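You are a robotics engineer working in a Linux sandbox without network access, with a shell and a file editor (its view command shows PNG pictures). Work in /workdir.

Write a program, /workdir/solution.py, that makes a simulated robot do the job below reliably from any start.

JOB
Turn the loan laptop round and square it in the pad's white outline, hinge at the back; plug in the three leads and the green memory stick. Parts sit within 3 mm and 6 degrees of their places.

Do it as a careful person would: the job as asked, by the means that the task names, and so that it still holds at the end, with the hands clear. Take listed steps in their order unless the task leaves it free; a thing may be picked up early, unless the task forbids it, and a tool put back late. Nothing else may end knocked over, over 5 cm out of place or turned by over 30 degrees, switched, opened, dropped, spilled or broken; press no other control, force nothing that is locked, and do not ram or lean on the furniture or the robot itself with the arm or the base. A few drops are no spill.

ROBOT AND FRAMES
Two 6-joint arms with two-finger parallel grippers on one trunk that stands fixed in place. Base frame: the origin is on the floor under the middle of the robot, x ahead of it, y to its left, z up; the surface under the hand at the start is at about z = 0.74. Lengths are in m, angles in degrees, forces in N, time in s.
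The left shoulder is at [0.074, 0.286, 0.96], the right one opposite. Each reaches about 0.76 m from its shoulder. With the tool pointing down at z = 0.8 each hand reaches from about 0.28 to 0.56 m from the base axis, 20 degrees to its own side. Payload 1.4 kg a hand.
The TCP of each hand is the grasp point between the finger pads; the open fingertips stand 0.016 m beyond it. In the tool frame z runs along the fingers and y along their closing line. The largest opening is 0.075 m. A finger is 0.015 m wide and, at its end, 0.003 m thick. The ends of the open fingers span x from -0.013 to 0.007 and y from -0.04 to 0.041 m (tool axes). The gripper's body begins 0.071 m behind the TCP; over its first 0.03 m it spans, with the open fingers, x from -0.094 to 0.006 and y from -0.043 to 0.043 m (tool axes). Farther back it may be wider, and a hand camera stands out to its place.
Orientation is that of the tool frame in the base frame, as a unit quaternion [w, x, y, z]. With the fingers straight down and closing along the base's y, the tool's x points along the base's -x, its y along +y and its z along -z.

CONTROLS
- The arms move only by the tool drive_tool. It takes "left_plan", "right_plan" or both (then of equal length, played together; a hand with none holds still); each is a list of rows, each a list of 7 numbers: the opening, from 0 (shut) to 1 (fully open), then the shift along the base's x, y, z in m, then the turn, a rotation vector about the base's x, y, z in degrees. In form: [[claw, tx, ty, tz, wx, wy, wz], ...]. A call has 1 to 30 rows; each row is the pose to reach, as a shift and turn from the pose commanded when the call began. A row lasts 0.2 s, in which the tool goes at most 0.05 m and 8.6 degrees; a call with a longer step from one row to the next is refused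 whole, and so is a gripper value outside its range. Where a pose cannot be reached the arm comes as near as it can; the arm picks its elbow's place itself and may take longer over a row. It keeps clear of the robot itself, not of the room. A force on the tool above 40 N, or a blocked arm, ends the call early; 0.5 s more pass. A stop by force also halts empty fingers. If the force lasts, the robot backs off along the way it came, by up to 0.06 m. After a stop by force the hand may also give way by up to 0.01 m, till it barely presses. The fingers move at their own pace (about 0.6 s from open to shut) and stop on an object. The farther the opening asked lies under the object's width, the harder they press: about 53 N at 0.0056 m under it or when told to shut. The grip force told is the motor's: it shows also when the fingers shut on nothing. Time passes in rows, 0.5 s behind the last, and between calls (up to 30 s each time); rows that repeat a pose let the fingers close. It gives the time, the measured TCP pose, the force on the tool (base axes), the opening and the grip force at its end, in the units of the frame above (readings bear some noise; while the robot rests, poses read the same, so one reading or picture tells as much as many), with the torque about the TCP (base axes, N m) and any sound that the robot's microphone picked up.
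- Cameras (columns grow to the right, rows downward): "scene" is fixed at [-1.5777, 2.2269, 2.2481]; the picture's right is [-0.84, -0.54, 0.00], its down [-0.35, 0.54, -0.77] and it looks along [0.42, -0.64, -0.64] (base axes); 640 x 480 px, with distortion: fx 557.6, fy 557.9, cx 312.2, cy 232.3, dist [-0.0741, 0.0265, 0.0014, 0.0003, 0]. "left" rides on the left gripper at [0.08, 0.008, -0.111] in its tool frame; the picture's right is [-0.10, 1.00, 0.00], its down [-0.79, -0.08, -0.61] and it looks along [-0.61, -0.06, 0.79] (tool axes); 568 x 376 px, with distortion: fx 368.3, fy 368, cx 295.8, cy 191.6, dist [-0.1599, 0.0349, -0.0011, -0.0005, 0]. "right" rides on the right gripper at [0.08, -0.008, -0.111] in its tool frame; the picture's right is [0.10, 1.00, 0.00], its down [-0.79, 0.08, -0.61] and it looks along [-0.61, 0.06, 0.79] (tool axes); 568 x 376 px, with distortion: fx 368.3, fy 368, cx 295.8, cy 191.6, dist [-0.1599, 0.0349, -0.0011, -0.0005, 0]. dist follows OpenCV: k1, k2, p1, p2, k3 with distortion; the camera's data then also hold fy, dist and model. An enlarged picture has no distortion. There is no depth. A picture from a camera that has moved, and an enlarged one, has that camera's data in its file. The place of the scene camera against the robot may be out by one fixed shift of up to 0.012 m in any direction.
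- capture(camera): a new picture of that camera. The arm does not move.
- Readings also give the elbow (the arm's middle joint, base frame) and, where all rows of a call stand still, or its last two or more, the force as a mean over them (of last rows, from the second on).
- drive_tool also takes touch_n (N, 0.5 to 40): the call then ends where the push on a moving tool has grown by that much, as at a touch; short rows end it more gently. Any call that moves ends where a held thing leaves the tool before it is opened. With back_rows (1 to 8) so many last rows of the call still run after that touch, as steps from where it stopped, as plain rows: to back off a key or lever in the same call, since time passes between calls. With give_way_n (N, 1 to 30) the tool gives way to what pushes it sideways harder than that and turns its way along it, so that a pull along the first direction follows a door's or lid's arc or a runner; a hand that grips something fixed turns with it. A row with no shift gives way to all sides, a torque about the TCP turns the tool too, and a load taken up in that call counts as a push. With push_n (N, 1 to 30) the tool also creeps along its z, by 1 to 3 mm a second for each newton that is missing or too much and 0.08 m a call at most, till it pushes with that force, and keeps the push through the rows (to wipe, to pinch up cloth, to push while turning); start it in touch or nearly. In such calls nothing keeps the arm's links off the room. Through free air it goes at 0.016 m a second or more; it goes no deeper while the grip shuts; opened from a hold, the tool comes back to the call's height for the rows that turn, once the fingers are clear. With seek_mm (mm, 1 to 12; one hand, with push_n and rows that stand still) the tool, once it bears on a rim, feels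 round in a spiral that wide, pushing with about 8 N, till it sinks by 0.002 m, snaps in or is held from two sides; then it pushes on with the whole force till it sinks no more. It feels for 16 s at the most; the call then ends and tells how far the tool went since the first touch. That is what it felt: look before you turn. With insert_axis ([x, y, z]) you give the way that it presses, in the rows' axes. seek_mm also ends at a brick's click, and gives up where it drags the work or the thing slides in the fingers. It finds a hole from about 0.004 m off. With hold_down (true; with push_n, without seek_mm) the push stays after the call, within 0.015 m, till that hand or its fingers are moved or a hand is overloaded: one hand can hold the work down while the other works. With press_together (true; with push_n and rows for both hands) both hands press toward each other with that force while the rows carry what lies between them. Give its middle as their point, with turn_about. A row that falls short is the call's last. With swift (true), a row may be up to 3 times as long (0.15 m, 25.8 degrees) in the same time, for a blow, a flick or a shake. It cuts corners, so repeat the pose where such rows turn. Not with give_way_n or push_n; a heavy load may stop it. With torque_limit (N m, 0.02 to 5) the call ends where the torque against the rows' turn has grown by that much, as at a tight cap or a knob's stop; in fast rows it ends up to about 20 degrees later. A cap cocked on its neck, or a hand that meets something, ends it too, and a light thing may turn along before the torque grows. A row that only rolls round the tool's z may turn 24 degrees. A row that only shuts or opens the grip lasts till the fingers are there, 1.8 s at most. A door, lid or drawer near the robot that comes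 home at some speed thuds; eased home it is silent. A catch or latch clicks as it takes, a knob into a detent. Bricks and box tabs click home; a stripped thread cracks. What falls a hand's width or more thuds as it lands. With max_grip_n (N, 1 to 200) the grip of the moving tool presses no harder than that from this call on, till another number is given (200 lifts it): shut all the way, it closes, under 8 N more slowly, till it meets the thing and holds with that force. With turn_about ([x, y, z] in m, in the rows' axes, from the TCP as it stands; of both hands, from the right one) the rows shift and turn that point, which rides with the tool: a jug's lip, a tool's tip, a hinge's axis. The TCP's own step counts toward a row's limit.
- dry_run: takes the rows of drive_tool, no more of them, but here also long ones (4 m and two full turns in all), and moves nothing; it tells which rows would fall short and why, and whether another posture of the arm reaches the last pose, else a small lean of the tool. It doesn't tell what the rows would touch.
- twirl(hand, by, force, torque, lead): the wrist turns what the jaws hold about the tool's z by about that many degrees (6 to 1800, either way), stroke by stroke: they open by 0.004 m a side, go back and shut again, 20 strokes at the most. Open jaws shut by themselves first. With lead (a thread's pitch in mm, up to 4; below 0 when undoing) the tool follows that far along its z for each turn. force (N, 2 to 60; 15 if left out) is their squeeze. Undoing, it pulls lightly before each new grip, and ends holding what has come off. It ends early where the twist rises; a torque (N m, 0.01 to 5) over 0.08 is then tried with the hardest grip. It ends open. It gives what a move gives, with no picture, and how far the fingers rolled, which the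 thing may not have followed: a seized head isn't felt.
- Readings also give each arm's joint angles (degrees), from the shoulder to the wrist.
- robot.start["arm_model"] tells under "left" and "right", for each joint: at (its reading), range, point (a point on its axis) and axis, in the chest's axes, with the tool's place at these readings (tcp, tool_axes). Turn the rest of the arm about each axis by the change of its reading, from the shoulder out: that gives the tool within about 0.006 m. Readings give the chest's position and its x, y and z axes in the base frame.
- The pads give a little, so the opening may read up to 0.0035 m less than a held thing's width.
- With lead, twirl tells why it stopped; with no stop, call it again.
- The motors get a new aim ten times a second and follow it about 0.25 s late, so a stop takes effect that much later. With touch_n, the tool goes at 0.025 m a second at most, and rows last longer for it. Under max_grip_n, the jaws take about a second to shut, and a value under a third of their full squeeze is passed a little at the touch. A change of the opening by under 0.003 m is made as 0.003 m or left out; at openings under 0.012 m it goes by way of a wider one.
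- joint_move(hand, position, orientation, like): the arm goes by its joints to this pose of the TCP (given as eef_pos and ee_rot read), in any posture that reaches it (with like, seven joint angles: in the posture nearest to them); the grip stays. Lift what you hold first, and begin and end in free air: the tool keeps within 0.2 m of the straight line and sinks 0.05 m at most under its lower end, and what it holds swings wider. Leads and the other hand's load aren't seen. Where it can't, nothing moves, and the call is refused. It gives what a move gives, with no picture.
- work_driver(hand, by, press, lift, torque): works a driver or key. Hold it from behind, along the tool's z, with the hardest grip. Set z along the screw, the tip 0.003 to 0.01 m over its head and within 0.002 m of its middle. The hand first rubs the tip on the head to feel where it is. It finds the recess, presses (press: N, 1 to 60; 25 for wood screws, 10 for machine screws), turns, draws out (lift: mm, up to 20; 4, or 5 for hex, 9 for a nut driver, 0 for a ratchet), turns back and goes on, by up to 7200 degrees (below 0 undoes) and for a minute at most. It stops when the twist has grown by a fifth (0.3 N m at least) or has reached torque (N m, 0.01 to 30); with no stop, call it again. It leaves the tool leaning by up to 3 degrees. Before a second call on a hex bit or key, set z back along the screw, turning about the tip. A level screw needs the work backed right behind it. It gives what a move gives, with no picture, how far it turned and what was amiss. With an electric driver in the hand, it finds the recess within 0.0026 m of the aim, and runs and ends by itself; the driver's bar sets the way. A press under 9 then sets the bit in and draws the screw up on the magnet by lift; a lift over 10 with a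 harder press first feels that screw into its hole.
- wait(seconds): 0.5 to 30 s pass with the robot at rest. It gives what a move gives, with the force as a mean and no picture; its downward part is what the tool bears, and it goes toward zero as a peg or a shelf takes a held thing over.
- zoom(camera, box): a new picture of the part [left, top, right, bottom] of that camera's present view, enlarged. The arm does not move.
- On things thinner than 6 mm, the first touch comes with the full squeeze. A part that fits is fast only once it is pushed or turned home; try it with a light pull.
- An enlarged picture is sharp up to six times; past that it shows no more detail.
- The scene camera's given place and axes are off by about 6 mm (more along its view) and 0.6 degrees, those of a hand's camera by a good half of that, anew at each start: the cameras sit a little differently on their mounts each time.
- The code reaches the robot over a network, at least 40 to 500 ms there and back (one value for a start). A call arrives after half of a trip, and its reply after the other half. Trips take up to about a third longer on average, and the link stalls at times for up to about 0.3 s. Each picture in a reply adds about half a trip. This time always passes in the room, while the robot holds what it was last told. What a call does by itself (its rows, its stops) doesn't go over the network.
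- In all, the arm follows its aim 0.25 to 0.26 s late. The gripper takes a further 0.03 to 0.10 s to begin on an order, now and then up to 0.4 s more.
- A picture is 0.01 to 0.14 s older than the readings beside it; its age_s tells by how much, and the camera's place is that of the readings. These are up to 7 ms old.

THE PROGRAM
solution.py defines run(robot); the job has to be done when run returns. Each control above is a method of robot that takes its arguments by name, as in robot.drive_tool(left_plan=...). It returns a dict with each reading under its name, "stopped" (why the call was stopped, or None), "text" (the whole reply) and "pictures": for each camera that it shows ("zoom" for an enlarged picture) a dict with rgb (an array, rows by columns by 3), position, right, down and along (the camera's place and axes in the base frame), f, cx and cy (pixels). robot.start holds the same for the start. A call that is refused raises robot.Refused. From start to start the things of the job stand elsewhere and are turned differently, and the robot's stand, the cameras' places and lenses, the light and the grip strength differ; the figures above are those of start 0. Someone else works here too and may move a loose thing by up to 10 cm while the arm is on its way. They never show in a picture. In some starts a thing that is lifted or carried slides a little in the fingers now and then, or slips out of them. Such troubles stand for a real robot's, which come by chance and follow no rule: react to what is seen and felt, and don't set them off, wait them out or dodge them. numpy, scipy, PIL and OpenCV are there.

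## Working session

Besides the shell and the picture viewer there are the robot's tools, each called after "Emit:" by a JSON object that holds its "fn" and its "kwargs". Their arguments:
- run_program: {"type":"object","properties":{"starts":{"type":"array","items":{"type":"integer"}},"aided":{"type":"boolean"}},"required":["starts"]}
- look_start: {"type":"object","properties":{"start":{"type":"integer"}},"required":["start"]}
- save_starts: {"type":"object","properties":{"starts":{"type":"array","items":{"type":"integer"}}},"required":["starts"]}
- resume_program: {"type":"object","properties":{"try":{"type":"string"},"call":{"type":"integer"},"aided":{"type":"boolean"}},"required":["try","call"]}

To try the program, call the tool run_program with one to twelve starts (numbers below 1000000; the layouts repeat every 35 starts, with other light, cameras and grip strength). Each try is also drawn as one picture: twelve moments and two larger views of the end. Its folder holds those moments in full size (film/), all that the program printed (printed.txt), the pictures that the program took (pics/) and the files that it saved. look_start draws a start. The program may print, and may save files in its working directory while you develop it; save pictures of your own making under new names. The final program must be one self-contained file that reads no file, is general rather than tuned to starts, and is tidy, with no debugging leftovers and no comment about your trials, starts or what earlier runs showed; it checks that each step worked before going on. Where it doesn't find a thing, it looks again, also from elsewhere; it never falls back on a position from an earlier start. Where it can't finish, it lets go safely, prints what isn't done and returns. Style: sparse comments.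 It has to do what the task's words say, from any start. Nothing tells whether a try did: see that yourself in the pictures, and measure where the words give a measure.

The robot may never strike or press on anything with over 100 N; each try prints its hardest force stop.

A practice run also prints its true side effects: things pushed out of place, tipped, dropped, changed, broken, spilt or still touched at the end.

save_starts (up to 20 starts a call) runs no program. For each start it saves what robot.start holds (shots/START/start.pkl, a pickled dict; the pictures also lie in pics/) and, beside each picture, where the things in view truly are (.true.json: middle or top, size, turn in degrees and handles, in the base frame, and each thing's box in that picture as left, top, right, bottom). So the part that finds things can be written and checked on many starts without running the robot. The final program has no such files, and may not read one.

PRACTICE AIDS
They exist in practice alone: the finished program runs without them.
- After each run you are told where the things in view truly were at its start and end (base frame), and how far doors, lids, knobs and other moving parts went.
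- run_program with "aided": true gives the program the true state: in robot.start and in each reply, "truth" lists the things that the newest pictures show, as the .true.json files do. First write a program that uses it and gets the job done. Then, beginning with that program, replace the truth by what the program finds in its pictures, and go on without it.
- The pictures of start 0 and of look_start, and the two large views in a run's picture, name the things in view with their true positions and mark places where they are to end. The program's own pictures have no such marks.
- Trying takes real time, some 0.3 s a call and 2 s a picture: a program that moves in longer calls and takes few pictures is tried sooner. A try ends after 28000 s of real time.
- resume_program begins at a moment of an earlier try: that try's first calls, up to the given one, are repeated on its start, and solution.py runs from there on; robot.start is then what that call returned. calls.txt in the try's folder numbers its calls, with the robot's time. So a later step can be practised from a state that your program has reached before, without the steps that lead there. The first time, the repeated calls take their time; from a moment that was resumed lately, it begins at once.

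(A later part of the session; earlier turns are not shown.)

```bash
cd /workdir && cut -c1-190 runs/024_start18/printed.txt | grep -v "  look" | head -150
```

```text
14 stroke left 97 130.0 True
22 stroke left 42 22.9 True
44 stroke left 90 19.0 True
59 stroke left 6 3.5 True
62 ===== black power lead
SNAP plug_black_1 62
     fit 76 black 0.91 [-0.1  0.5 -0. ] [-0.1 -0.1 -0.5]
76 hover [ 123.7 -334.7    5.2] (array([ 123. , -331.5,    4.9]), -3) (array([ 123., -334.,    5.]), -2.0, 90) (30, 0, False)
80 take True 0.0121 [ 122.3 -337.9   -1.9]
81    held [ 122.6 -331.5    4.9] (array([ 124., -335.,    6.]), -3.0, 90) nose [  39.2 -147.2   -4.8]
     fit 82 black 1.0 [0.  1.5 0.1] [ 0.  0. -0.]
82 gauged [ 123.5 -329.8    5. ] (array([ 124., -335.,    6.]), -3.0, 90)
85    held [  84.5 -213.4   11. ] (array([  85., -220.,   10.]), 0.0, 90) nose [  0.4 -31.2  -1.5]
90    held [  85.7 -191.5   13.9] (array([  86., -196.,   15.]), 0.0, 90) nose [ 1.2 -7.8  2.8]
95 lined [0. 0.] [ 0.2 -1.9  0.5]
96    F 2 [1.4 3.7 2.5] [-0.6 -1.7 -0.5] [0.8 1.  0. ] []
97    F 4 [-0.1  5.9  0.9] [-3.5 -5.1  0.9] [0.3 0.6 1.1] []
98    F 6 [-0.7  8.7 -0.1] [-4.5 -7.3  0.2] [-0.7  3.2  1.1] []
99    F 9 [-0.5 11.   0.6] [-1.3 -9.5 -1.2] [-0.9  6.1  2.6] []
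100    F 12 [-0.8 16.7  1.1] [ -1.1 -11.3   0.1] [0.  9.3 3.5] ['snap']
101    F 0 [-0.1 12.8 -0.2] [ 1.1 -1.2  1.9] [-0.3  1.5  0.8] []
101 PRESS black IN [1.4 3.3] [-0.1 12.8 -0.2]
     fit 107 black 0.84 [-0.2  0.6 -0.2] [-0.2  0.5  0.8]
107 seen_home black True (array([  84., -176.,   11.]), 1.0, 90)
107 ===== yellow network lead
SNAP plug_yellow_1 107
     fit 121 yellow 1.0 [-0.1 -0.4  0.4] [ 0.1 -0.  -0. ]
121 hover [  52.  -276.9    4.7] (array([  51.4, -274.8,    4.5]), 0) (array([  52. , -276.5,    5. ]), 0.0, 90) (30, 0, False)
125 take True 0.0139 [  50.7 -279.8   -3.1]
126    held [  50.7 -274.8    4.5] (array([  52. , -276.5,    5. ]), 0.0, 90) nose [ 18.2 -86.4  -5.2]
     fit 127 yellow 1.0 [0.  1.  0.1] [ 0.1  0.  -0. ]
127 gauged [  51.  -273.8    4.6] (array([  52. , -276.5,    5. ]), 0.0, 90)
130    held [  32.5 -216.    12. ] (array([  34. , -221.5,   12. ]), 0.0, 90) nose [  0.8 -30.3   0.3]
135    held [  32.2 -196.    12.9] (array([  33. , -199.5,   13. ]), 0.0, 90) nose [ 0.2 -8.8  2.1]
140 lined [0. 0.] [-1.3  2.8 -0.5]
141    F 2 [-0.4  4.9  0.4] [-1.6 -2.8  0.4] [0.2 1.5 0.2] []
142    F 4 [-0.4  7.1  0.2] [-3.5 -5.4  0.1] [-1.   1.8 -0.3] []
143    F 6 [-0.3 10.7  0.8] [-3.  -5.1  0.3] [-0.1  2.4  0.3] []
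144    F 9 [-0.4 13.4  1.2] [ -3.  -11.5   1.8] [-0.2  5.4 -0.6] []
145    F 12 [-0.7 17.   1.8] [ -1.6 -11.8   0.6] [-0.2  9.6  3.6] []
146    F 15 [-0.8 20.   1.9] [ -2.8 -17.7   1.2] [-0.4 13.4  4. ] ['snap']
147    F 0 [-0.1 15.5  0.4] [ 1.2 -1.3  1.6] [1.  1.3 0.7] []
147 PRESS yellow IN [-0.4  1.2] [-0.1 15.5  0.4]
     fit 153 yellow 0.99 [-0.4  0.7 -0.1] [-0.3  0.2  0.3]
153 seen_home yellow True (array([  32. , -175.5,   11. ]), 1.0, 90)
153 ===== white screen lead
SNAP plug_white_1 153
     fit 167 white 0.85 [0.5 0.5 0.2] [-0.1  0.  -2.6]
167 hover [ -22.3 -277.5    4. ] (array([ -21.5, -280.7,    3.6]), 7) (array([ -21.2, -282.3,    4. ]), 7.0, 90) (30, 0, False)
171 take True 0.013 [ -20.4 -286.2   -2.8]
172    held [ -21.1 -280.6    3.6] (array([ -20.2, -282.3,    4. ]), 7.0, 90) nose [ -3.6 -98.   -6. ]
     fit 173 white 0.38 [ 0.  -0.1  0. ] [ 0. -0.  0.]
173 gauged [ -20.6 -279.9    3.6] (array([ -20.2, -282.3,    4. ]), 7.0, 90)
176    held [ -22.  -210.2   11.4] (array([ -22. , -215.3,   11. ]), 0.0, 90) nose [ -2.5 -30.   -1. ]
181    held [ -21.2 -188.9   13.8] (array([ -21. , -193.2,   15. ]), 0.0, 90) nose [-1.4 -7.9  2.9]
186 lined [0. 0.] [-1.9  1.8 -2.2]
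187    F 2 [-0.5  3.4  0. ] [ 0.  -3.   0.7] [0.1 1.  0.5] []
188    F 4 [-0.9  4.1  0.1] [-1.7 -4.7  0.9] [-1.1  1.6  0.6] []
189    F 6 [-0.7  5.3  0.2] [-2.1 -6.8  0.8] [-1.8  4.6  1.6] []
190    F 9 [-0.7  7.3  0.8] [ -3.4 -10.3   0.9] [0.  6.9 2.8] []
191    F 12 [-0.1 12.1  1.1] [ -1.1 -13.2   1.3] [ 0.  10.9  4.9] ['snap']
192    F 0 [-0.3  9.2 -0. ] [ 0.  -2.   1.5] [-0.2  0.4  1.8] []
192 PRESS white IN [-0.5  0.9] [-0.3  9.2 -0. ]
     fit 198 white 0.99 [-0.3  0.3 -0.1] [-0.5 -0.2 -0. ]
198 seen_home white True (array([ -20. , -176.3,   11. ]), 1.0, 90)
198 ===== green memory stick
SNAP plug_green_1 198
     fit 221 green 0.86 [ 0.3 -0.3 -0.4] [ 0.  -0.2 -0. ]
221 hover [-163.8 -308.5    4.3] (array([-163.4, -305.7,    2.9]), 33) (array([-163.3, -309.2,    4. ]), 33.0, 90) (-25, 0, True)
225 take True 0.0518 [-167.7 -302.1    2.4]
     fit 234 green 0.99 [-0.1 -0.2  0.4] [ 0.6 -0.   0.1]
234 hover [ -66. -285.    4.] (array([ -65.2, -286.2,    3.1]), 0) (array([ -65., -288.,    4.]), 0.0, 90) (30, 0, False)
238 take True 0.017 [ -65.9 -288.3   -2.5]
239    held [ -65.9 -286.2    3.1] (array([ -65., -288.,    4.]), 0.0, 90) nose [  4.9 -93.3  -6.7]
     fit 240 green 1.0 [-0.   0.2  0.3] [ 0.5 -0.  -0. ]
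240 gauged [ -66.  -286.     3.3] (array([ -65., -288.,    4.]), 0.0, 90)
243    held [ -71.4 -223.3   12.5] (array([ -70., -227.,   12.]), 0.0, 89) nose [  0.9 -32.    0.8]
248    held [ -73.5 -201.6   12.5] (array([ -73., -205.,   13.]), 0.0, 89) nose [-1.9 -9.8  1.4]
253 lined [0. 0.] [ 1.1  1.7 -0. ]
254    F 2 [0.7 3.  0.4] [ 0.  -3.2  2.4] [-1.3  1.9 -0.6] []
255    F 4 [0.1 4.5 0.4] [-0.8 -4.3  0.6] [-1.1  1.9  0.7] []
256    F 6 [0.  6.  0.9] [-1.6 -8.4  1.4] [0.5 4.5 0.9] []
257    F 9 [-0.1  8.2  1.3] [ -1.5 -11.4   1.5] [0.  6.8 1.1] []
258    F 12 [ 0.  11.4  1.7] [ -2.2 -13.1   1.2] [-2.1  9.6  3.9] []
259    F 15 [-0.1 15.4  2.4] [ -1.4 -17.3   1.4] [-0.1 12.6  4.9] ['snap']
260    F 0 [-0.4 11.2  0.6] [ 0.6 -2.5  1. ] [-0.3  0.2  2.2] []
260 PRESS green IN [0.7 1.2] [-0.4 11.2  0.6]
     fit 266 green 0.99 [-0.1 -0.6 -0. ] [1.1 0.3 0.1]
266 seen_home green True (array([ -70.9, -184. ,   11. ]), 1.0, 90)
     fit 276 black 0.7 [2.1 0.4 0. ] [ 0.1 -0.3  1.4]
276 seen_home black True (array([  86., -176.,   11.]), 3.0, 90)
     fit 277 yellow 0.84 [ 1.1 -0.2 -0.1] [-0.2 -0.1  1. ]
277 seen_home yellow True (array([  33. , -175.5,   11. ]), 1.0, 90)
     fit 278 white 0.84 [ 0.3 -1.3  0.1] [0.1 0.4 0.2]
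278 seen_home white True (array([ -20. , -176.3,   11. ]), 1.0, 91)
278 seen_home green False (array([ -70.9, -184. ,   11. ]), 1.0, 90)
     fit 284 green 0.87 [ 0.6 -1.6  0.2] [-0.3  0.1  0. ]
284 seen_home green True (array([ -70.9, -184. ,   11. ]), 1.0, 90)
285 END lap [1.3 0.7] 0.4 true (array([ 1., -0.]), 1.0) [True, True, True, True] 415.2
```

View /workdir/runs/024_start18/film.png

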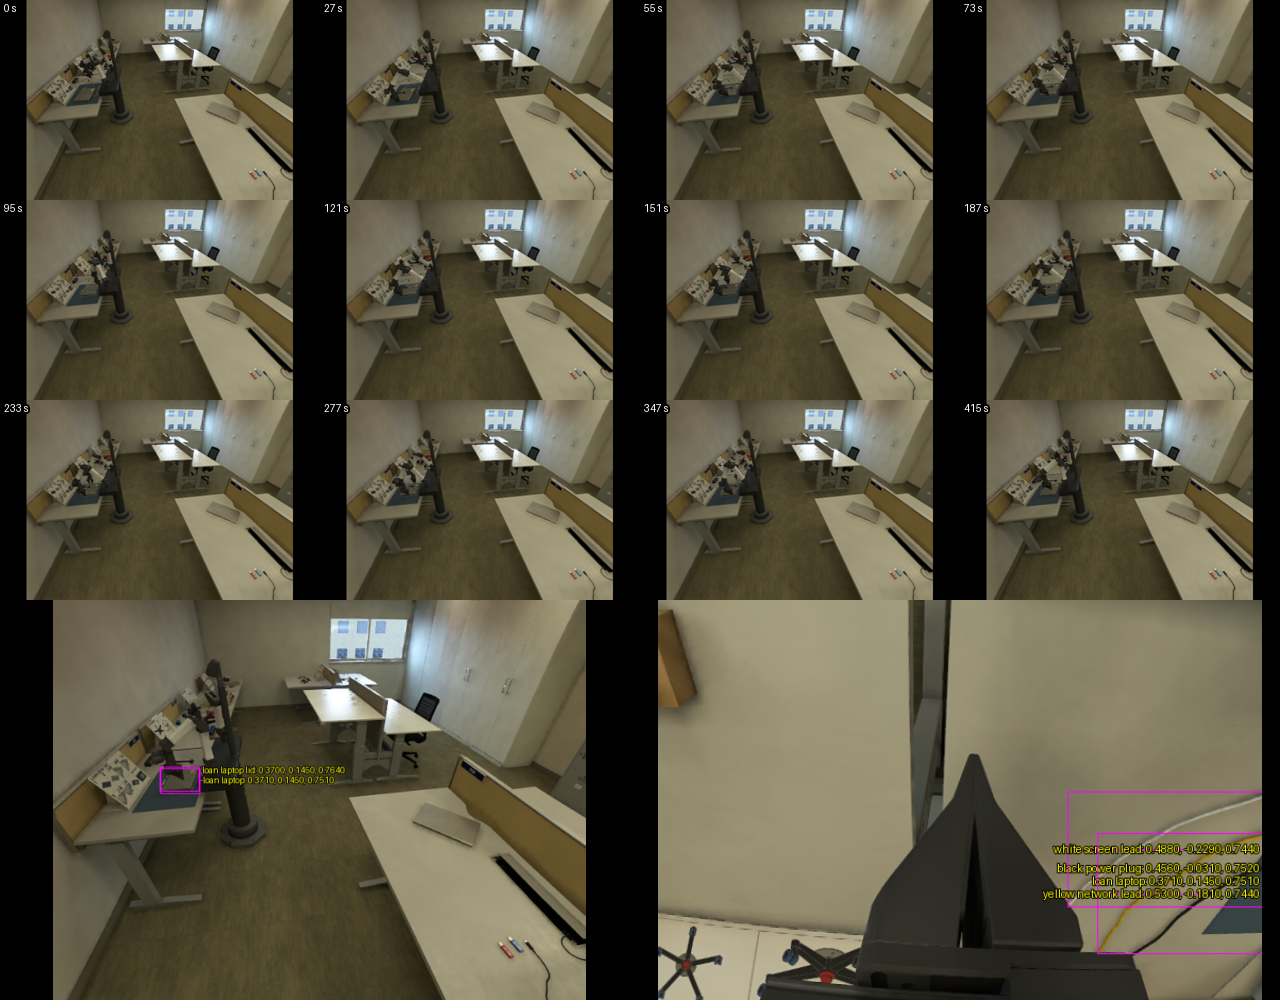

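```bash
cd /workdir; df -h /workdir | tail -1; du -sh runs/024_start18 runs; ls -la --time-style=full-iso runs/024_start18 | head; free -m
```

```text
/dev/vda        252G  2.2G   79G   3% /
68M	runs/024_start18
608M	runs
total 50896
drwxr-xr-x  4 agent agent     4096 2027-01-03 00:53:14.966990177 +0000 .
drwxr-xr-x 34 agent agent     4096 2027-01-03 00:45:46.194971248 +0000 ..
-rw-r--r--  1 agent agent     6103 1970-01-01 00:00:00.000000000 +0000 calls.txt
drwxr-xr-x  2 agent agent     4096 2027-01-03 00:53:14.938990175 +0000 film
-rw-r--r--  1 agent agent   967452 1970-01-01 00:00:00.000000000 +0000 film.png
-rw-r--r--  1 agent agent  2324984 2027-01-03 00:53:01.338989602 +0000 fits0.png
-rw-r--r--  1 agent agent 39733756 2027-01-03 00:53:01.242989598 +0000 log.pkl
drwxr-xr-x  2 agent agent     4096 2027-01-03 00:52:58.641406913 +0000 pics
-rw-r--r--  1 agent agent     9162 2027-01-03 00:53:01.218989597 +0000 printed.txt
               total        used        free      shared  buff/cache   available
Mem:            3987         222        3860          13          57        3765
Swap:              0           0           0
```

Emit:
{"fn": "run_program", "kwargs": {"starts": [12,26,7,0,5,21], "aided": true}}

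```text
start 12: the program ran to its end; ended at 1143 s after 655 calls; force stops 0; side effects: none; picture: runs/025_start12/film.png
truly, at the start (base frame, m): loan laptop middle [0.531, 0.08, 0.751], turned 74.0 degrees; black power plug middle [0.674, -0.258, 0.746], turned 0.0 degrees; yellow network plug middle [0.536, -0.249, 0.746], turned -2.0 degrees; white screen plug middle [0.489, -0.281, 0.745], turned 4.0 degrees; green memory stick middle [0.396, -0.25, 0.745], turned -16.0 degrees; loan laptop lid middle [0.532, 0.08, 0.764], turned to -0.0 degrees (shut 0.0, open 110.0)
truly, at the end (base frame, m): loan laptop middle [0.521, 0.045, 0.751], turned -90.0 degrees; black power plug middle [0.661, -0.196, 0.746], turned -10.0 degrees; yellow network plug middle [0.55, -0.13, 0.752], turned 1.0 degrees; white screen plug middle [0.498, -0.133, 0.752], turned 0.0 degrees; green memory stick middle [0.445, -0.133, 0.752], turned 0.0 degrees
truly, parts that move: loan laptop lid turns from 0 (shut) to 110 (open) degrees: -0 at the start, -0 to -0 on the way, -0 at the end
 0. ] -0.3 true (array([1., 0.]), 0.0)
542   look right 1 1 0 lap [0.  0.1] -0.3 true (array([1., 0.]), 0.0)
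547   look right 0 0 0 lap [0.  0.1] -0.3 true (array([1., 0.]), 0.0)
552   look right 1 1 0 lap [0.2 0.3] -0.3 true (array([1., 0.]), 0.0)
Trouble: the white screen lead could not be found and picked up
557   look right 1 1 0 lap [ 0.1 -0.1] -0.3 true (array([1., 0.]), 0.0)
557 ===== white screen lead
SNAP plug_white_4 557
560   look left 0 0 0 lap [ 0.1 -0.1] -0.3 true (array([1., 0.]), 0.0)
567   look right 1 1 0 lap [ 0.1 -0. ] -0.3 true (array([1., 0.]), 0.0)
572   look right 1 1 0 lap [ 0.1 -0. ] -0.3 true (array([1., 0.]), 0.0)
577   look right 1 1 0 lap [0.2 0.2] -0.3 true (array([1., 0.]), 0.0)
Trouble: the white screen lead could not be found and picked up
582   look right 1 1 0 lap [ 0.1 -0.2] -0.3 true (array([1., 0.]), 0.0)
582 ===== green memory stick
SNAP plug_green_2 582
585   look left 1 1 0 lap [ 0.1 -0.2] -0.3 true (array([1., 0.]), 0.0)
592   look right 1 1 0 lap [ 0.  -0.1] -0.3 true (array([1., 0.]), 0.0)
597   look right 0 0 0 lap [ 0.  -0.1] -0.3 true (array([1., 0.]), 0.0)
602   look right 1 1 0 lap [0.2 0.1] -0.3 true (array([1., 0.]), 0.0)
Trouble: the green memory stick could not be found and picked up
607   look right 1 1 0 lap [ 0.2 -0.1] -0.3 true (array([1., 0.]), 0.0)
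607 ===== green memory stick
SNAP plug_green_3 607
610   look left 1 1 0 lap [ 0.2 -0.1] -0.3 true (array([1., 0.]), 0.0)
617   look right 1 1 0 lap [ 0.1 -0.1] -0.3 true (array([1., 0.]), 0.0)
622   look right 0 0 0 lap [ 0.1 -0.1] -0.3 true (array([1., 0.]), 0.0)
627   look right 1 1 0 lap [0.3 0.1] -0.3 true (array([1., 0.]), 0.0)
Trouble: the green memory stick could not be found and picked up
632   look right 1 1 0 lap [ 0.2 -0.1] -0.3 true (array([1., 0.]), 0.0)
632 ===== green memory stick
SNAP plug_green_4 632
635   look left 1 1 0 lap [ 0.1 -0.1] -0.3 true (array([1., 0.]), 0.0)
642   look right 1 1 0 lap [ 0.1 -0.1] -0.3 true (array([1., 0.]), 0.0)
647   look right 0 0 0 lap [ 0.1 -0.1] -0.3 true (array([1., 0.]), 0.0)
652   look right 1 1 0 lap [0.2 0.1] -0.3 true (array([1., 0.]), 0.0)
Trouble: the green memory stick could not be found and picked up
Not done: the black power lead is not plugged in.
Not done: the yellow network lead is not plugged in.
Not done: the white screen lead is not plugged in.
Not done: the green memory stick is not plugged in.
655 END lap [0.2 0.1] -0.3 true (array([1., 0.]), 0.0) [False, False, False, False] 1142.6

start 26: the program ran to its end; ended at 529 s after 423 calls; force stops 0; side effects: none; picture: runs/025_start26/film.png
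truly, at the start (base frame, m): loan laptop middle [0.321, 0.319, 0.751], turned -38.0 degrees; black power plug middle [0.415, -0.174, 0.746], turned 5.0 degrees; yellow network plug middle [0.337, -0.189, 0.746], turned -5.0 degrees; white screen plug middle [0.282, -0.135, 0.745], turned -8.0 degrees; green memory stick middle [0.253, -0.204, 0.745], turned 6.0 degrees; loan laptop lid middle [0.32, 0.319, 0.764], turned to -0.0 degrees (shut 0.0, open 110.0); white screen lead middle [0.433, -0.29, 0.743]; yellow network lead middle [0.479, -0.27, 0.743]; black power lead middle [0.526, -0.218, 0.743]; loan desk leaflet middle [0.678, 0.288, 0.873], turned -91.0 degrees
truly, at the end (base frame, m): loan laptop middle [0.321, 0.144, 0.751], turned -90.0 degrees; black power plug middle [0.402, -0.033, 0.752], turned 1.0 degrees; yellow network plug middle [0.35, -0.031, 0.752], turned 0.0 degrees; white screen plug middle [0.282, -0.135, 0.745], turned -8.0 degrees; green memory stick middle [0.253, -0.204, 0.745], turned 6.0 degrees; white screen lead middle [0.433, -0.29, 0.743]; loan laptop lid middle [0.319, 0.144, 0.764], turned to -0.0 degrees (shut 0.0, open 110.0); yellow network lead middle [0.479, -0.181, 0.744]; black power lead middle [0.521, -0.135, 0.746]
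truly, parts that move: loan laptop lid turns from 0 (shut) to 110 (open) degrees: -0 at the start, -0 to -0 on the way, -0 at the end
0 0 0 lap [ 0.7 -0.3] -0.2 true (array([ 1., -1.]), 0.0)
344   look right 0 0 0 lap [ 0.7 -0.3] -0.2 true (array([ 1., -1.]), 0.0)
347   look right 1 1 0 lap [ 1.1 -0.5] -0.2 true (array([ 1., -1.]), 0.0)
350   look right 1 1 0 lap [ 1.2 -0.6] -0.2 true (array([ 1., -1.]), 0.0)
Trouble: the laptop could not be seen well enough
353   look right 1 1 0 lap [ 0.8 -0.2] -0.2 true (array([ 1., -1.]), 0.0)
356   look right 1 1 0 lap [ 0.7 -0.3] -0.2 true (array([ 1., -1.]), 0.0)
359   look right 0 0 0 lap [ 0.7 -0.3] -0.2 true (array([ 1., -1.]), 0.0)
362   look right 1 1 0 lap [ 1.1 -0.5] -0.2 true (array([ 1., -1.]), 0.0)
365   look right 0 0 0 lap [ 1.1 -0.5] -0.2 true (array([ 1., -1.]), 0.0)
368   look right 1 1 0 lap [ 1.6 -1.5] -0.4 true (array([ 1., -1.]), 0.0)
Trouble: the laptop could not be seen well enough
371   look right 1 1 0 lap [ 0.8 -0.3] -0.2 true (array([ 1., -1.]), 0.0)
374   look right 1 1 0 lap [ 0.7 -0.4] -0.2 true (array([ 1., -1.]), 0.0)
377   look right 1 1 0 lap [ 1.6 -0.9] -0.6 true (array([ 1., -1.]), 0.0)
380   look right 1 1 0 lap [ 1.6 -0.8] -0.5 true (array([ 1., -1.]), 0.0)
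383   look right 0 0 0 lap [ 1.6 -0.8] -0.5 true (array([ 1., -1.]), 0.0)
386   look right 1 1 0 lap [ 1.7 -1.5] -0.4 true (array([ 1., -1.]), 0.0)
Trouble: the laptop could not be seen well enough
389   look right 1 1 0 lap [ 0.8 -0.2] -0.2 true (array([ 1., -1.]), 0.0)
392   look right 1 1 0 lap [ 0.7 -0.4] -0.2 true (array([ 1., -1.]), 0.0)
395   look right 0 0 0 lap [ 0.7 -0.4] -0.2 true (array([ 1., -1.]), 0.0)
398   look right 0 0 0 lap [ 0.7 -0.4] -0.2 true (array([ 1., -1.]), 0.0)
401   look right 1 1 0 lap [ 0.6 -0. ] -0.1 true (array([ 1., -1.]), 0.0)
404   look right 1 1 0 lap [ 0.8 -0.2] -0.1 true (array([ 1., -1.]), 0.0)
Trouble: the laptop could not be seen well enough
407   look right 1 1 0 lap [ 0.7 -0.1] -0.2 true (array([ 1., -1.]), 0.0)
410   look right 1 1 0 lap [ 0.7 -0.3] -0.2 true (array([ 1., -1.]), 0.0)
413   look right 0 0 0 lap [ 0.7 -0.3] -0.2 true (array([ 1., -1.]), 0.0)
416   look right 0 0 0 lap [ 0.7 -0.3] -0.2 true (array([ 1., -1.]), 0.0)
419   look right 1 1 0 lap [ 1.1 -0.4] -0.3 true (array([ 1., -1.]), 0.0)
422   look right 1 1 0 lap [ 1.3 -0.6] -0.4 true (array([ 1., -1.]), 0.0)
Trouble: the laptop could not be seen well enough
Not done: the white screen lead is not plugged in.
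Not done: the green memory stick is not plugged in.
423 END lap [ 1.3 -0.6] -0.4 true (array([ 1., -1.]), 0.0) [True, True, False, False] 528.6

start 7: the program ran to its end; ended at 687 s after 449 calls; force stops 0; side effects: none; picture: runs/025_start7/film.png
truly, at the start (base frame, m): loan laptop middle [0.482, 0.454, 0.751], turned 124.0 degrees; black power plug middle [0.624, -0.051, 0.746], turned 4.0 degrees; yellow network plug middle [0.479, -0.036, 0.746], turned -8.0 degrees; white screen plug middle [0.427, -0.076, 0.745], turned -6.0 degrees; green memory stick middle [0.385, -0.127, 0.745], turned 20.0 degrees; loan laptop lid middle [0.483, 0.455, 0.764], turned to -0.0 degrees (shut 0.0, open 110.0); white screen lead middle [0.586, -0.213, 0.743]
truly, at the end (base frame, m): loan laptop middle [0.471, 0.245, 0.751], turned -90.0 degrees; black power plug middle [0.559, 0.01, 0.748], turned 24.0 degrees; yellow network plug middle [0.479, -0.036, 0.746], turned -8.0 degrees; white screen plug middle [0.427, -0.076, 0.745], turned -6.0 degrees; green memory stick middle [0.385, -0.127, 0.745], turned 20.0 degrees; loan laptop lid middle [0.47, 0.245, 0.764], turned to -0.0 degrees (shut 0.0, open 110.0)
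truly, parts that move: loan laptop lid turns from 0 (shut) to 110 (open) degrees: -0 at the start, -0 to -0 on the way, -0 at the end
(array([1., 0.]), 0.0)
367   look right 1 1 0 lap [0.5 0.1] 0.1 true (array([1., 0.]), 0.0)
370   look right 1 1 0 lap [0.4 0.2] 0.1 true (array([1., 0.]), 0.0)
373   look right 1 1 0 lap [0.4 0.2] 0.1 true (array([1., 0.]), 0.0)
376   look right 1 1 0 lap [0.5 0.1] 0.1 true (array([1., 0.]), 0.0)
Trouble: the laptop could not be seen well enough
379   look right 1 1 0 lap [0.6 0.2] 0.1 true (array([1., 0.]), 0.0)
382   look right 1 1 0 lap [0.6 0.2] 0.2 true (array([1., 0.]), 0.0)
385   look right 1 1 0 lap [0.5 0.2] 0.1 true (array([1., 0.]), 0.0)
388   look right 1 1 0 lap [0.4 0.2] 0.1 true (array([1., 0.]), 0.0)
391   look right 1 1 0 lap [0.4 0.2] 0.1 true (array([1., 0.]), 0.0)
394   look right 1 1 0 lap [0.5 0.2] 0.1 true (array([1., 0.]), 0.0)
Trouble: the laptop could not be seen well enough
397   look right 1 1 0 lap [0.6 0.2] 0.1 true (array([1., 0.]), 0.0)
400   look right 1 1 0 lap [0.6 0.2] 0.1 true (array([1., 0.]), 0.0)
403   look right 1 1 0 lap [0.5 0.2] 0.1 true (array([1., 0.]), 0.0)
406   look right 1 1 0 lap [0.4 0.2] 0.1 true (array([1., 0.]), 0.0)
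409   look right 1 1 0 lap [0.4 0.2] 0.1 true (array([1., 0.]), 0.0)
412   look right 1 1 0 lap [0.5 0.2] 0.1 true (array([1., 0.]), 0.0)
Trouble: the laptop could not be seen well enough
415   look right 1 1 0 lap [0.6 0.2] 0.1 true (array([1., 0.]), 0.0)
418   look right 1 1 0 lap [0.6 0.2] 0.1 true (array([1., 0.]), 0.0)
421   look right 1 1 0 lap [0.5 0.2] 0.1 true (array([1., 0.]), 0.0)
424   look right 1 1 0 lap [0.4 0.2] 0.1 true (array([1., 0.]), 0.0)
427   look right 1 1 0 lap [0.4 0.2] 0.1 true (array([1., 0.]), 0.0)
430   look right 1 1 0 lap [0.5 0.2] 0.1 true (array([1., 0.]), 0.0)
Trouble: the laptop could not be seen well enough
433   look right 1 1 0 lap [0.6 0.2] 0.1 true (array([1., 0.]), 0.0)
436   look right 1 1 0 lap [0.6 0.2] 0.1 true (array([1., 0.]), 0.0)
439   look right 1 1 0 lap [0.5 0.2] 0.1 true (array([1., 0.]), 0.0)
442   look right 1 1 0 lap [0.4 0.2] 0.1 true (array([1., 0.]), 0.0)
445   look right 1 1 0 lap [0.4 0.2] 0.1 true (array([1., 0.]), 0.0)
448   look right 1 1 0 lap [0.5 0.2] 0.1 true (array([1., 0.]), 0.0)
Trouble: the laptop could not be seen well enough
Not done: the black power lead is not plugged in.
Not done: the yellow network lead is not plugged in.
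Not done: the white screen lead is not plugged in.
Not done: the green memory stick is not plugged in.
449 END lap [0.5 0.2] 0.1 true (array([1., 0.]), 0.0) [False, False, False, False] 687.0

start 0: the program ran to its end; ended at 864 s after 538 calls; force stops 0; side effects: none; picture: runs/025_start0/film.png
truly, at the start (base frame, m): loan laptop middle [0.475, 0.093, 0.751], turned 67.0 degrees; black power plug middle [0.568, -0.19, 0.746], turned 2.0 degrees; yellow network plug middle [0.502, -0.153, 0.746], turned 6.0 degrees; white screen plug middle [0.408, -0.2, 0.745], turned 5.0 degrees; green memory stick middle [0.298, -0.21, 0.745], turned 7.0 degrees; loan laptop lid middle [0.476, 0.093, 0.764], turned to -0.0 degrees (shut 0.0, open 110.0); white screen lead middle [0.552, -0.334, 0.743]; yellow network lead middle [0.604, -0.27, 0.743]; black power lead middle [0.648, -0.235, 0.743]
truly, at the end (base frame, m): loan laptop middle [0.42, 0.144, 0.751], turned -90.0 degrees; black power plug middle [0.504, -0.033, 0.752], turned 3.0 degrees; yellow network plug middle [0.452, -0.031, 0.752], turned 3.0 degrees; white screen plug middle [0.399, -0.034, 0.752], turned 1.0 degrees; green memory stick middle [0.347, -0.035, 0.752], turned 0.0 degrees; loan laptop lid middle [0.418, 0.144, 0.764], turned to -0.0 degrees (shut 0.0, open 110.0); white screen lead middle [0.536, -0.229, 0.743]
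truly, parts that move: loan laptop lid turns from 0 (shut) to 110 (open) degrees: -0 at the start, -0 to -0 on the way, -0 at the end
] 0.4 true (array([-0., -1.]), 0.0)
     fit 487 green 1.0 [-0.  -0.3  0.5] [ 0.6 -0.   0.1]
487 hover [-121.2 -359.6    3.5] (array([-121.5, -360.2,    4.6]), 7) (array([-121.4, -360. ,    4. ]), 7.0, 90) (30, 0, False)
491 take True 0.0169 [-122.2 -362.6   -1.3]
492   look right 0 0 0 lap [-0.3 -0.7] 0.4 true (array([-0., -1.]), 0.0)
492    held [-122.4 -360.3    4.6] (array([-122.4, -360. ,    4. ]), 7.0, 90) nose [ -54.4 -166.6   -5.4]
     fit 493 green 1.0 [-0.  -0.8  0.1] [ 0.4 -0.   0. ]
493 gauged [-121.9 -361.2    4.8] (array([-122.4, -360. ,    4. ]), 7.0, 90)
496   look right 1 1 1 lap [-0.3 -0.4] 0.3 true (array([-0., -1.]), 0.0)
496    held [ -73.7 -224.5   10.6] (array([ -73., -227.,    9.]), 0.0, 89) nose [  0.  -32.2  -1.3]
501   look right 0 1 0 lap [-0.3 -0.4] 0.4 true (array([-0., -1.]), 0.0)
501    held [ -72.6 -200.2   13.2] (array([ -72., -202.,   13.]), 0.0, 90) nose [ 0.7 -7.2  2.2]
506 lined [0. 0.] [0.4 1.2 0.5]
507    F 2 [0.6 1.6 0.7] [-2.2 -2.8  1.7] [1.  1.1 0.8] []
508    F 4 [0.4 2.9 1.1] [-0.4 -3.9  1.5] [-0.3  1.2  0.8] []
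509    F 6 [0.4 4.2 1.3] [-0.8 -7.5  1.7] [-0.1  4.4  1.1] []
510    F 9 [0.2 6.3 1.6] [-1.5 -9.9  1.7] [1.4 6.1 1.4] []
511    F 12 [0.3 8.8 1.9] [ -3.7 -13.2   3.8] [-0.6 10.2  2.8] []
512    F 15 [ 0.3 13.5  2.5] [ -2.4 -16.2   1.5] [-0.9 11.4  4.2] ['snap']
513    F 0 [0.2 9.  1.4] [-0.6 -2.   1.2] [0.5 1.2 1.3] []
513 PRESS green IN [0.6 1.4] [0.2 9.  1.4]
518   look right 1 1 0 lap [-0.1 -0.4] 0.3 true (array([-0., -1.]), 0.0)
     fit 519 green 1.0 [-0.2 -0.7 -0. ] [1.3 0.4 0. ]
519 seen_home green True (array([ -73., -185.,   11.]), 0.0, 90)
523   look right 1 1 0 lap [-0.3 -0.7] 0.3 true (array([-0., -1.]), 0.0)
528   look right 1 1 0 lap [-0.  -0.7] 0.4 true (array([-0., -1.]), 0.0)
     fit 529 black 0.55 [ 1.2 -0.4 -0. ] [-0.  -0.1  0.6]
529 seen_home black True (array([  84., -178.,   11.]), 3.0, 91)
     fit 530 yellow 0.88 [ 1.3 -0.4 -0.1] [-0.1 -0.3  2.2]
530 seen_home yellow True (array([  32.1, -177.5,   11. ]), 3.0, 90)
     fit 531 white 0.8 [ 0.5 -1.1  0. ] [0.1 0.1 0.6]
531 seen_home white True (array([ -21. , -177.3,   11. ]), 1.0, 91)
531 seen_home green False (array([ -73., -185.,   11.]), 0.0, 90)
536   look right 1 1 0 lap [-0.1 -0.6] 0.4 true (array([-0., -1.]), 0.0)
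     fit 537 green 0.94 [ 0.2 -1.3  0.1] [-0.1 -0.1  0. ]
537 seen_home green True (array([ -73., -185.,   11.]), 0.0, 90)
538 END lap [-0.1 -0.6] 0.4 true (array([-0., -1.]), 0.0) [True, True, True, True] 864.3

start 5: the program ran to its end; ended at 424 s after 323 calls; force stops 0; side effects: none; picture: runs/025_start5/film.png
truly, at the start (base frame, m): loan laptop middle [0.385, 0.329, 0.751], turned -131.0 degrees; black power plug middle [0.485, -0.106, 0.746], turned -6.0 degrees; yellow network plug middle [0.423, -0.119, 0.746], turned 6.0 degrees; white screen plug middle [0.374, -0.111, 0.745], turned -8.0 degrees; loan laptop lid middle [0.384, 0.33, 0.764], turned to -0.0 degrees (shut 0.0, open 110.0); white screen lead middle [0.497, -0.262, 0.743]; loan desk leaflet middle [0.735, 0.317, 0.873], turned -90.0 degrees; yellow network lead middle [0.544, -0.223, 0.743]; black power lead middle [0.578, -0.163, 0.743]
truly, at the end (base frame, m): loan laptop middle [0.369, 0.195, 0.751], turned -89.0 degrees; black power plug middle [0.489, -0.057, 0.746], turned -7.0 degrees; white screen plug middle [0.348, 0.016, 0.752], turned 1.0 degrees; green memory stick middle [0.297, 0.015, 0.752], turned 1.0 degrees; loan laptop lid middle [0.367, 0.195, 0.764], turned to -0.0 degrees (shut 0.0, open 110.0); white screen lead middle [0.486, -0.178, 0.744]
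truly, parts that move: loan laptop lid turns from 0 (shut) to 110 (open) degrees: -0 at the start, -0 to -0 on the way, -0 at the end
7.5    4.1] (array([-182.8, -295.7,    2.5]), 13) (array([-180.9, -297.9,    4. ]), 13.0, 90) (-25, 0, True)
269 take True 0.052 [-185.  -290.9    2.3]
277   look right 1 1 1 lap [-1.6 -0.8] 0.4 true (array([-1.,  0.]), 1.0)
     fit 278 green 1.0 [-0.  -0.5  0.6] [ 0.5  0.1 -0. ]
278 hover [ -66. -285.    4.] (array([ -65.8, -286.7,    3.4]), -1) (array([ -64.1, -288. ,    4. ]), -1.0, 90) (30, 0, False)
282 take True 0.0168 [ -66.3 -288.9   -2.7]
283   look right 1 1 2 lap [-1.5 -0.7] 0.4 true (array([-1.,  0.]), 1.0)
283    held [ -66.3 -286.7    3.4] (array([ -64.1, -288. ,    4. ]), -1.0, 90) nose [  8.9 -93.1  -6.4]
     fit 284 green 1.0 [-0.   0.2  0.3] [ 0.5  0.  -0. ]
284 gauged [ -65.8 -286.7    3.7] (array([ -64.1, -288. ,    4. ]), -1.0, 90)
287   look right 1 1 2 lap [-1.4 -0.6] 0.3 true (array([-1.,  0.]), 1.0)
287    held [ -74.  -225.7   10.3] (array([ -74., -228.,    9.]), 0.0, 89) nose [ -0.5 -32.9  -2. ]
292   look right 0 0 0 lap [-1.4 -0.6] 0.3 true (array([-1.,  0.]), 1.0)
292    held [ -74.9 -202.3   12.6] (array([ -73., -204.,   13.]), 0.0, 89) nose [-0.3 -8.6  2.2]
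297 lined [0. 0.] [-2.3 -2.1 -1. ]
298    F 2 [1.  1.2 1.5] [-1.  -1.4 -3.1] [-0.4  0.5  0.5] []
299    F 4 [0.1 3.8 1.4] [-2.  -5.9  1. ] [-1.6  1.9  0.3] []
300    F 6 [0.  5.5 1.6] [-1.2 -9.5  2.8] [-0.4  3.1  0.5] []
301    F 9 [0.3 7.9 2.5] [-0.4 -9.8  3. ] [1.2 5.8 2.5] []
302    F 12 [ 0.6 11.4  2.7] [ -1.7 -14.1   1. ] [0.5 8.7 3.6] []
303    F 15 [ 1.1 14.6  3.2] [ -2.6 -18.9   3.1] [-1.7 12.5  2.5] ['snap']
304    F 0 [-0.5 10.7  1.4] [ 0.4 -1.7  3.2] [-0.1  0.6  0.1] []
304 PRESS green IN [1. 2.] [-0.5 10.7  1.4]
309   look right 1 1 0 lap [-1.4 -0.5] 0.2 true (array([-1.,  0.]), 1.0)
     fit 310 green 0.99 [ 0.  -0.7  0.1] [ 1.   0.3 -0. ]
310 seen_home green True (array([ -72.9, -185. ,   11. ]), 1.0, 90)
314   look right 1 1 0 lap [-1.2 -0.3] 0.2 true (array([-1.,  0.]), 1.0)
319   look right 1 1 0 lap [-0.9 -0.3] 0.3 true (array([-1.,  0.]), 1.0)
     fit 320 yellow 0.92 [ 1.7 -0.3 -0.1] [ 0.  -0.1  2.1]
320 seen_home yellow True (array([  31.1, -176.5,   11. ]), 2.0, 90)
     fit 321 white 0.83 [ 0.8 -0.9  0. ] [0.  0.3 0.3]
321 seen_home white True (array([ -22. , -177.3,   11. ]), 1.0, 91)
     fit 322 green 0.98 [ 0.4 -0.8 -0.2] [-0.1  1.   0. ]
322 seen_home green True (array([ -72.9, -185. ,   11. ]), 1.0, 90)
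Not done: the black power lead is not plugged in.
323 END lap [-0.9 -0.3] 0.3 true (array([-1.,  0.]), 1.0) [False, True, True, True] 424.1

start 21: the program ran to its end; ended at 500 s after 389 calls; force stops 0; side effects: none; picture: runs/025_start21/film.png
truly, at the start (base frame, m): loan laptop middle [0.401, 0.43, 0.751], turned -161.0 degrees; black power plug middle [0.556, -0.078, 0.746], turned 4.0 degrees; yellow network plug middle [0.43, -0.073, 0.746], turned 6.0 degrees; loan laptop lid middle [0.4, 0.431, 0.764], turned to -0.0 degrees (shut 0.0, open 110.0); white screen lead middle [0.539, -0.225, 0.743]; yellow network lead middle [0.579, -0.163, 0.743]; loan desk leaflet middle [0.781, 0.377, 0.873], turned -92.0 degrees
truly, at the end (base frame, m): loan laptop middle [0.42, 0.245, 0.751], turned -90.0 degrees; black power plug middle [0.554, -0.081, 0.746], turned 2.0 degrees; yellow network plug middle [0.43, -0.073, 0.746], turned 6.0 degrees; white screen plug middle [0.373, -0.097, 0.745], turned 3.0 degrees; loan laptop lid middle [0.419, 0.245, 0.764], turned to -0.0 degrees (shut 0.0, open 110.0); white screen lead middle [0.539, -0.225, 0.743]
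truly, parts that move: loan laptop lid turns from 0 (shut) to 110 (open) degrees: -0 at the start, -0 to -0 on the way, -0 at the end
), 0.0)
310   look right 1 1 0 lap [0.3 0.1] -0.1 true (array([-0.,  0.]), 0.0)
313   look right 1 1 0 lap [0.3 0.1] -0.1 true (array([-0.,  0.]), 0.0)
316   look right 1 1 0 lap [0.3 0.1] -0.1 true (array([-0.,  0.]), 0.0)
Trouble: the laptop could not be seen well enough
319   look right 1 1 0 lap [0.2 0.1] -0.1 true (array([-0.,  0.]), 0.0)
322   look right 1 1 0 lap [0.2 0.1] -0.0 true (array([-0.,  0.]), 0.0)
325   look right 1 1 0 lap [0.2 0.1] -0.1 true (array([-0.,  0.]), 0.0)
328   look right 1 1 0 lap [0.2 0.1] -0.1 true (array([-0.,  0.]), 0.0)
331   look right 1 1 0 lap [0.3 0.1] -0.1 true (array([-0.,  0.]), 0.0)
334   look right 1 1 0 lap [0.2 0.1] -0.1 true (array([-0.,  0.]), 0.0)
Trouble: the laptop could not be seen well enough
337   look right 1 1 0 lap [0.2 0.1] -0.0 true (array([-0.,  0.]), 0.0)
340   look right 1 1 0 lap [0.2 0.2] -0.0 true (array([-0.,  0.]), 0.0)
343   look right 1 1 0 lap [0.1 0.1] -0.1 true (array([-0.,  0.]), 0.0)
346   look right 1 1 0 lap [0.2 0.1] -0.1 true (array([-0.,  0.]), 0.0)
349   look right 1 1 0 lap [0.2 0.2] -0.0 true (array([-0.,  0.]), 0.0)
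352   look right 1 1 0 lap [0.2 0.2] -0.0 true (array([-0.,  0.]), 0.0)
Trouble: the laptop could not be seen well enough
355   look right 1 1 0 lap [0.2 0.2] -0.0 true (array([-0.,  0.]), 0.0)
358   look right 1 1 0 lap [0.2 0.2] -0.0 true (array([-0.,  0.]), 0.0)
361   look right 1 1 0 lap [0.1 0.1] -0.1 true (array([-0.,  0.]), 0.0)
364   look right 1 1 0 lap [0.2 0.1] -0.1 true (array([-0.,  0.]), 0.0)
367   look right 1 1 0 lap [0.3 0.1] -0.0 true (array([-0.,  0.]), 0.0)
370   look right 1 1 0 lap [0.1 0.2] -0.0 true (array([-0.,  0.]), 0.0)
Trouble: the laptop could not be seen well enough
373   look right 1 1 0 lap [0.2 0.1] -0.0 true (array([-0.,  0.]), 0.0)
376   look right 1 1 0 lap [0.1 0.1] -0.0 true (array([-0.,  0.]), 0.0)
379   look right 1 1 0 lap [0.  0.1] -0.0 true (array([-0.,  0.]), 0.0)
382   look right 1 1 0 lap [0.1 0.1] -0.0 true (array([-0.,  0.]), 0.0)
385   look right 1 1 0 lap [0.2 0.1] -0.0 true (array([-0.,  0.]), 0.0)
388   look right 1 1 0 lap [0.2 0.1] -0.0 true (array([-0.,  0.]), 0.0)
Trouble: the laptop could not be seen well enough
Not done: the black power lead is not plugged in.
Not done: the yellow network lead is not plugged in.
Not done: the white screen lead is not plugged in.
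Not done: the green memory stick is not plugged in.
389 END lap [0.2 0.1] -0.0 true (array([-0.,  0.]), 0.0) [False, False, False, False] 500.3
```

```bash
cd /workdir; cat > sh <<'E'
#!/bin/bash
# sh RUN [from] [count]
f=$(ls /workdir/runs/$1/trace.txt 2>/dev/null || ls /workdir/runs/$1/printed.txt)
sed 's/array(//g; s/\])/]/g; s/  */ /g' $f | grep -v "^SNAP" | grep -v "${4:- look }" | tail -n +${2:-1} | head -${3:-60} | cut -c1-170
E
chmod +x sh; for s in 21 7 5; do echo "#### $s"; ./sh 025_start$s 1 45; done
```

```text
#### 21
14 stroke left 0 156.0 True
22 stroke left 88 156.0 True
30 stroke left 4 100.8 True
38 stroke left 37 29.4 True
54 stroke left 36 18.7 True
68 stroke left 72 3.4 True
80 stroke left 39 2.5 True
90 stroke left 12 1.2 True
93 ===== black power lead
 fit 107 black 0.93 [-0.3 1.9 -1. ] [-0.1 0.1 -1.3]
107 hover [ 137.2 -331.4 5.6] ([ 135.3, -320.7, 4.2], 3) ([ 136., -323., 5.], 4.0, 90) (30, 0, False)
111 take True 0.0121 [ 136.2 -326.4 -1.2]
112 held [ 135.9 -320.7 4.2] ([ 138., -323., 6.], 3.0, 90) nose [ 52.6 -135.1 -6.7]
 fit 113 black 1.0 [-0. 1.7 0.1] [ 0. 0. -0.]
113 gauged [ 136.3 -318.8 4.3] ([ 138., -323., 6.], 3.0, 90)
116 held [ 81.9 -216.8 12.9] ([ 83., -222., 13.], 0.0, 90) nose [ 0.5 -32. 1.4]
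121 held [ 85.6 -195.7 14.9] ([ 86., -200., 16.], 0.0, 90) nose [ 3.5 -10.5 4.3]
126 lined [0. 0.] [ 3. -6.8 3.1]
127 F 2 [0.2 0.3 5. ] [ 1.3 -0.7 -1.4] [1.3 1.8 1.4] []
128 F 4 [-0.3 4.5 7.2] [-4.8 -6.9 2.3] [-1.5 1.5 0.7] []
129 F 6 [0. 5.8 6.7] [-2.3 -7.7 1.4] [0.3 3.6 1. ] []
130 F 9 [0.1 7. 7. ] [ -1.5 -10.9 2. ] [-0.4 5.8 1.6] []
131 F 12 [-0. 8.2 7.3] [ -5.2 -16.4 2.9] [-0.5 9.6 1.5] []
132 F 15 [-0.2 9.7 7.9] [ -0.6 -15.5 1.8] [-1.2 12.5 5. ] []
133 F 18 [-0.3 10.9 8.2] [ -2.7 -21.2 2.6] [ 0.6 15.9 6.3] []
134 F 21 [-0.5 12.5 8.8] [ -2.7 -24. 2.5] [ 0.2 18. 8.4] []
135 F 24 [-0.8 13.7 9.1] [ -2.5 -26.5 1.4] [ 1. 21.6 10.7] []
136 F 27 [-0.7 15. 9.2] [ -6.9 -33.3 3.2] [ 1.1 23.5 11. ] []
137 !!! None stopped in row 5 (right hand): the arm was blocked; the commanded pose is now the measured one
Trouble: a move ended early: stopped in row 5 (right hand): the arm was blocked; the commanded pose is now the measured one
150 ===== black power lead
Trouble: the black power lead could not be found and picked up
Trouble: the laptop could not be seen well enough
Trouble: the laptop could not be seen well enough
Trouble: the laptop could not be seen well enough
Trouble: the laptop could not be seen well enough
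Trouble: the laptop could not be seen well enough
Trouble: the laptop could not be seen well enough
Trouble: the laptop could not be seen well enough
Trouble: the laptop could not be seen well enough
Trouble: the laptop could not be seen well enough
Trouble: the laptop could not be seen well enough
Trouble: the laptop could not be seen well enough
Trouble: the laptop could not be seen well enough
Not done: the black power lead is not plugged in.
#### 7
16 stroke left 79 78.0 True
24 stroke left 0 156.0 True
32 stroke left 3 156.0 True
40 stroke left 51 156.0 True
48 stroke left 1 156.0 True
56 stroke left 46 34.6 True
64 stroke left 51 40.7 True
80 stroke left 75 6.5 True
91 stroke left 40 3.6 True
105 stroke left 12 2.6 True
114 stroke left 12 1.2 True
117 ===== black power lead
 fit 134 black 0.58 [-0.1 0.8 -0.2] [-0.1 -0. 0.5]
134 hover [ 144.3 -297.2 5.8] ([ 154.5, -301.5, 5. ], 1) ([ 154., -296., 5.], 4.0, 90) (30, -15, False)
138 take True 0.0118 [ 152. -307.7 -1.9]
 fit 150 black 0.94 [-0.2 1. -0.5] [-0.1 -0.1 1.2]
150 hover [ 82. -207. 6.5] ([ 98. , -221.3, 5.6], 20) ([ 98., -224., 7.], 20.0, 90) (30, -15, False)
154 take True 0.0122 [ 95.7 -229.3 -2.7]
 fit 166 black 0.94 [-0.1 0.9 -0.4] [-0.1 -0. 0.9]
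166 hover [ 82. -207. 6.5] ([ 97.5, -223.2, 4.7], 19) ([ 97., -227., 7.], 19.0, 91) (30, -15, False)
170 take True 0.0122 [ 98.1 -228. 0.9]
Trouble: the black power lead lies out of reach
189 ===== black power lead
 fit 208 black 0.57 [-0.2 -3.9 -0.4] [-0. -0. 1.2]
208 hover [ 91.5 -227.2 5.6] ([ 92.1, -221.2, 5.5], 20) ([ 94., -228., 7.], 21.0, 91) (30, -15, False)
212 take True 0.0121 [ 92.6 -227.3 -1.5]
220 hover [ 82. -207. 6.5] None ([ 89., -235., 7.], 24.0, 92) (30, -9, False)
Trouble: the black power lead could not be found and picked up
225 ===== black power lead
243 hover [ 86.5 -233.8 5.4] None ([ 89., -235., 7.], 24.0, 92) (30, -15, False)
Trouble: the black power lead could not be found and picked up
248 ===== black power lead
266 hover [ 88.1 -236.8 5.5] None ([ 89., -235., 7.], 24.0, 92) (30, -15, False)
Trouble: the black power lead could not be found and picked up
Trouble: the laptop could not be seen well enough
Trouble: the laptop could not be seen well enough
Trouble: the laptop could not be seen well enough
Trouble: the laptop could not be seen well enough
Trouble: the laptop could not be seen well enough
Trouble: the laptop could not be seen well enough
Trouble: the laptop could not be seen well enough
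Trouble: the laptop could not be seen well enough
Trouble: the laptop could not be seen well enough
Trouble: the laptop could not be seen well enough
Not done: the black power lead is not plugged in.
#### 5
14 stroke left 1 78.0 True
22 stroke left 85 130.0 True
30 stroke left 48 26.1 True
45 stroke left 104 9.4 True
59 stroke left 21 3.0 True
67 stroke left 51 35.9 True
79 stroke left 72 5.7 True
88 stroke left 48 1.6 True
91 ===== black power lead
Trouble: the black power lead lies out of reach
106 ===== black power lead
Trouble: the black power lead lies out of reach
121 ===== black power lead
Trouble: the black power lead lies out of reach
136 ===== black power lead
Trouble: the black power lead lies out of reach
151 ===== yellow network lead
 fit 165 yellow 1.0 [-0.2 0.2 0.2] [ 0.1 -0. -0. ]
165 hover [ 53.3 -315.2 4.8] ([ 52. , -312.9, 3.8], 6) ([ 53.2, -315.5, 5. ], 6.0, 90) (30, 0, False)
169 take True 0.014 [ 51.6 -317.7 -4.1]
170 held [ 51.1 -313. 3.8] ([ 52.1, -315.5, 5. ], 5.0, 90) nose [ 17.5 -125.4 -5.8]
 fit 171 yellow 1.0 [0. 2.9 0.2] [ 0.1 0. -0. ]
171 gauged [ 51.4 -310.8 4. ] ([ 52.1, -315.5, 5. ], 5.0, 90)
174 held [ 28.7 -218.1 11.7] ([ 31. , -225.5, 11. ], 0.0, 89) nose [ -0.9 -32. -1.1]
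179 held [ 29.8 -196.1 13.4] ([ 31. , -201.5, 14. ], 0.0, 90) nose [ 0.5 -8.2 2.6]
184 lined [0. 0.] [-0.9 -2.8 -0.8]
185 F 2 [1.7 2.9 3.3] [-0.2 -0.5 -1.4] [0.5 0.1 1.4] []
186 F 4 [-0.3 8.1 0.5] [-2. -4.4 0.7] [0.4 1.9 0.9] []
187 F 6 [-0.1 12.3 1. ] [-2.9 -6.9 0.6] [-0.2 2.8 1.5] []
188 F 9 [-0. 14.6 1.6] [ -2.7 -10.7 0.6] [-0.6 5.9 0.5] []
189 F 12 [ 0. 18.1 1.9] [ -1. -13.2 0.6] [0. 9.9 3.7] []
190 F 15 [ 0.2 21.8 2.6] [ -2.5 -19.8 1.5] [ 0.3 12. 2.9] ['snap']
191 F 0 [-0.3 17.4 0.7] [-0.2 -1.9 1.9] [-0.7 1.6 2. ] []
191 PRESS yellow IN [1.7 4.1] [-0.3 17.4 0.7]
 fit 197 yellow 0.96 [-0.2 1. -0.2] [-0.4 -0. 0.2]
197 seen_home yellow True ([ 30. , -176.5, 11. ], 1.0, 90)
197 ===== white screen lead
 fit 211 white 0.92 [0.5 0.4 0.2] [-0.1 -0. -2.4]
211 hover [ 4.6 -303.6 3.6] ([ 2.9, -302.8, 3.5], -8) ([ 4.2, -304.3, 4. ], -8.0, 90) (30, 0, False)
215 take True 0.0128 [ 1.3 -308.5 -3. ]
216 held [ 2.1 -302.7 3.5] ([ 4.2, -304.3, 4. ], -8.0, 90) nose [ 27.5 -120. -6.7]
 fit 217 white 1.0 [0. 1.7 0.1] [ 0. -0. 0.]
217 gauged [ 2.9 -301.4 3.6] ([ 4.2, -304.3, 4. ], -8.0, 90)
220 held [ -23. -211. 12.5] ([ -20. , -215.2, 11. ], 0.0, 89) nose [ 0.2 -30.4 -0.4]
225 held [ -24.9 -191.2 13. ] ([ -23. , -194.2, 13. ], 0.0, 90) nose [-2. -8.6 2.3]
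```

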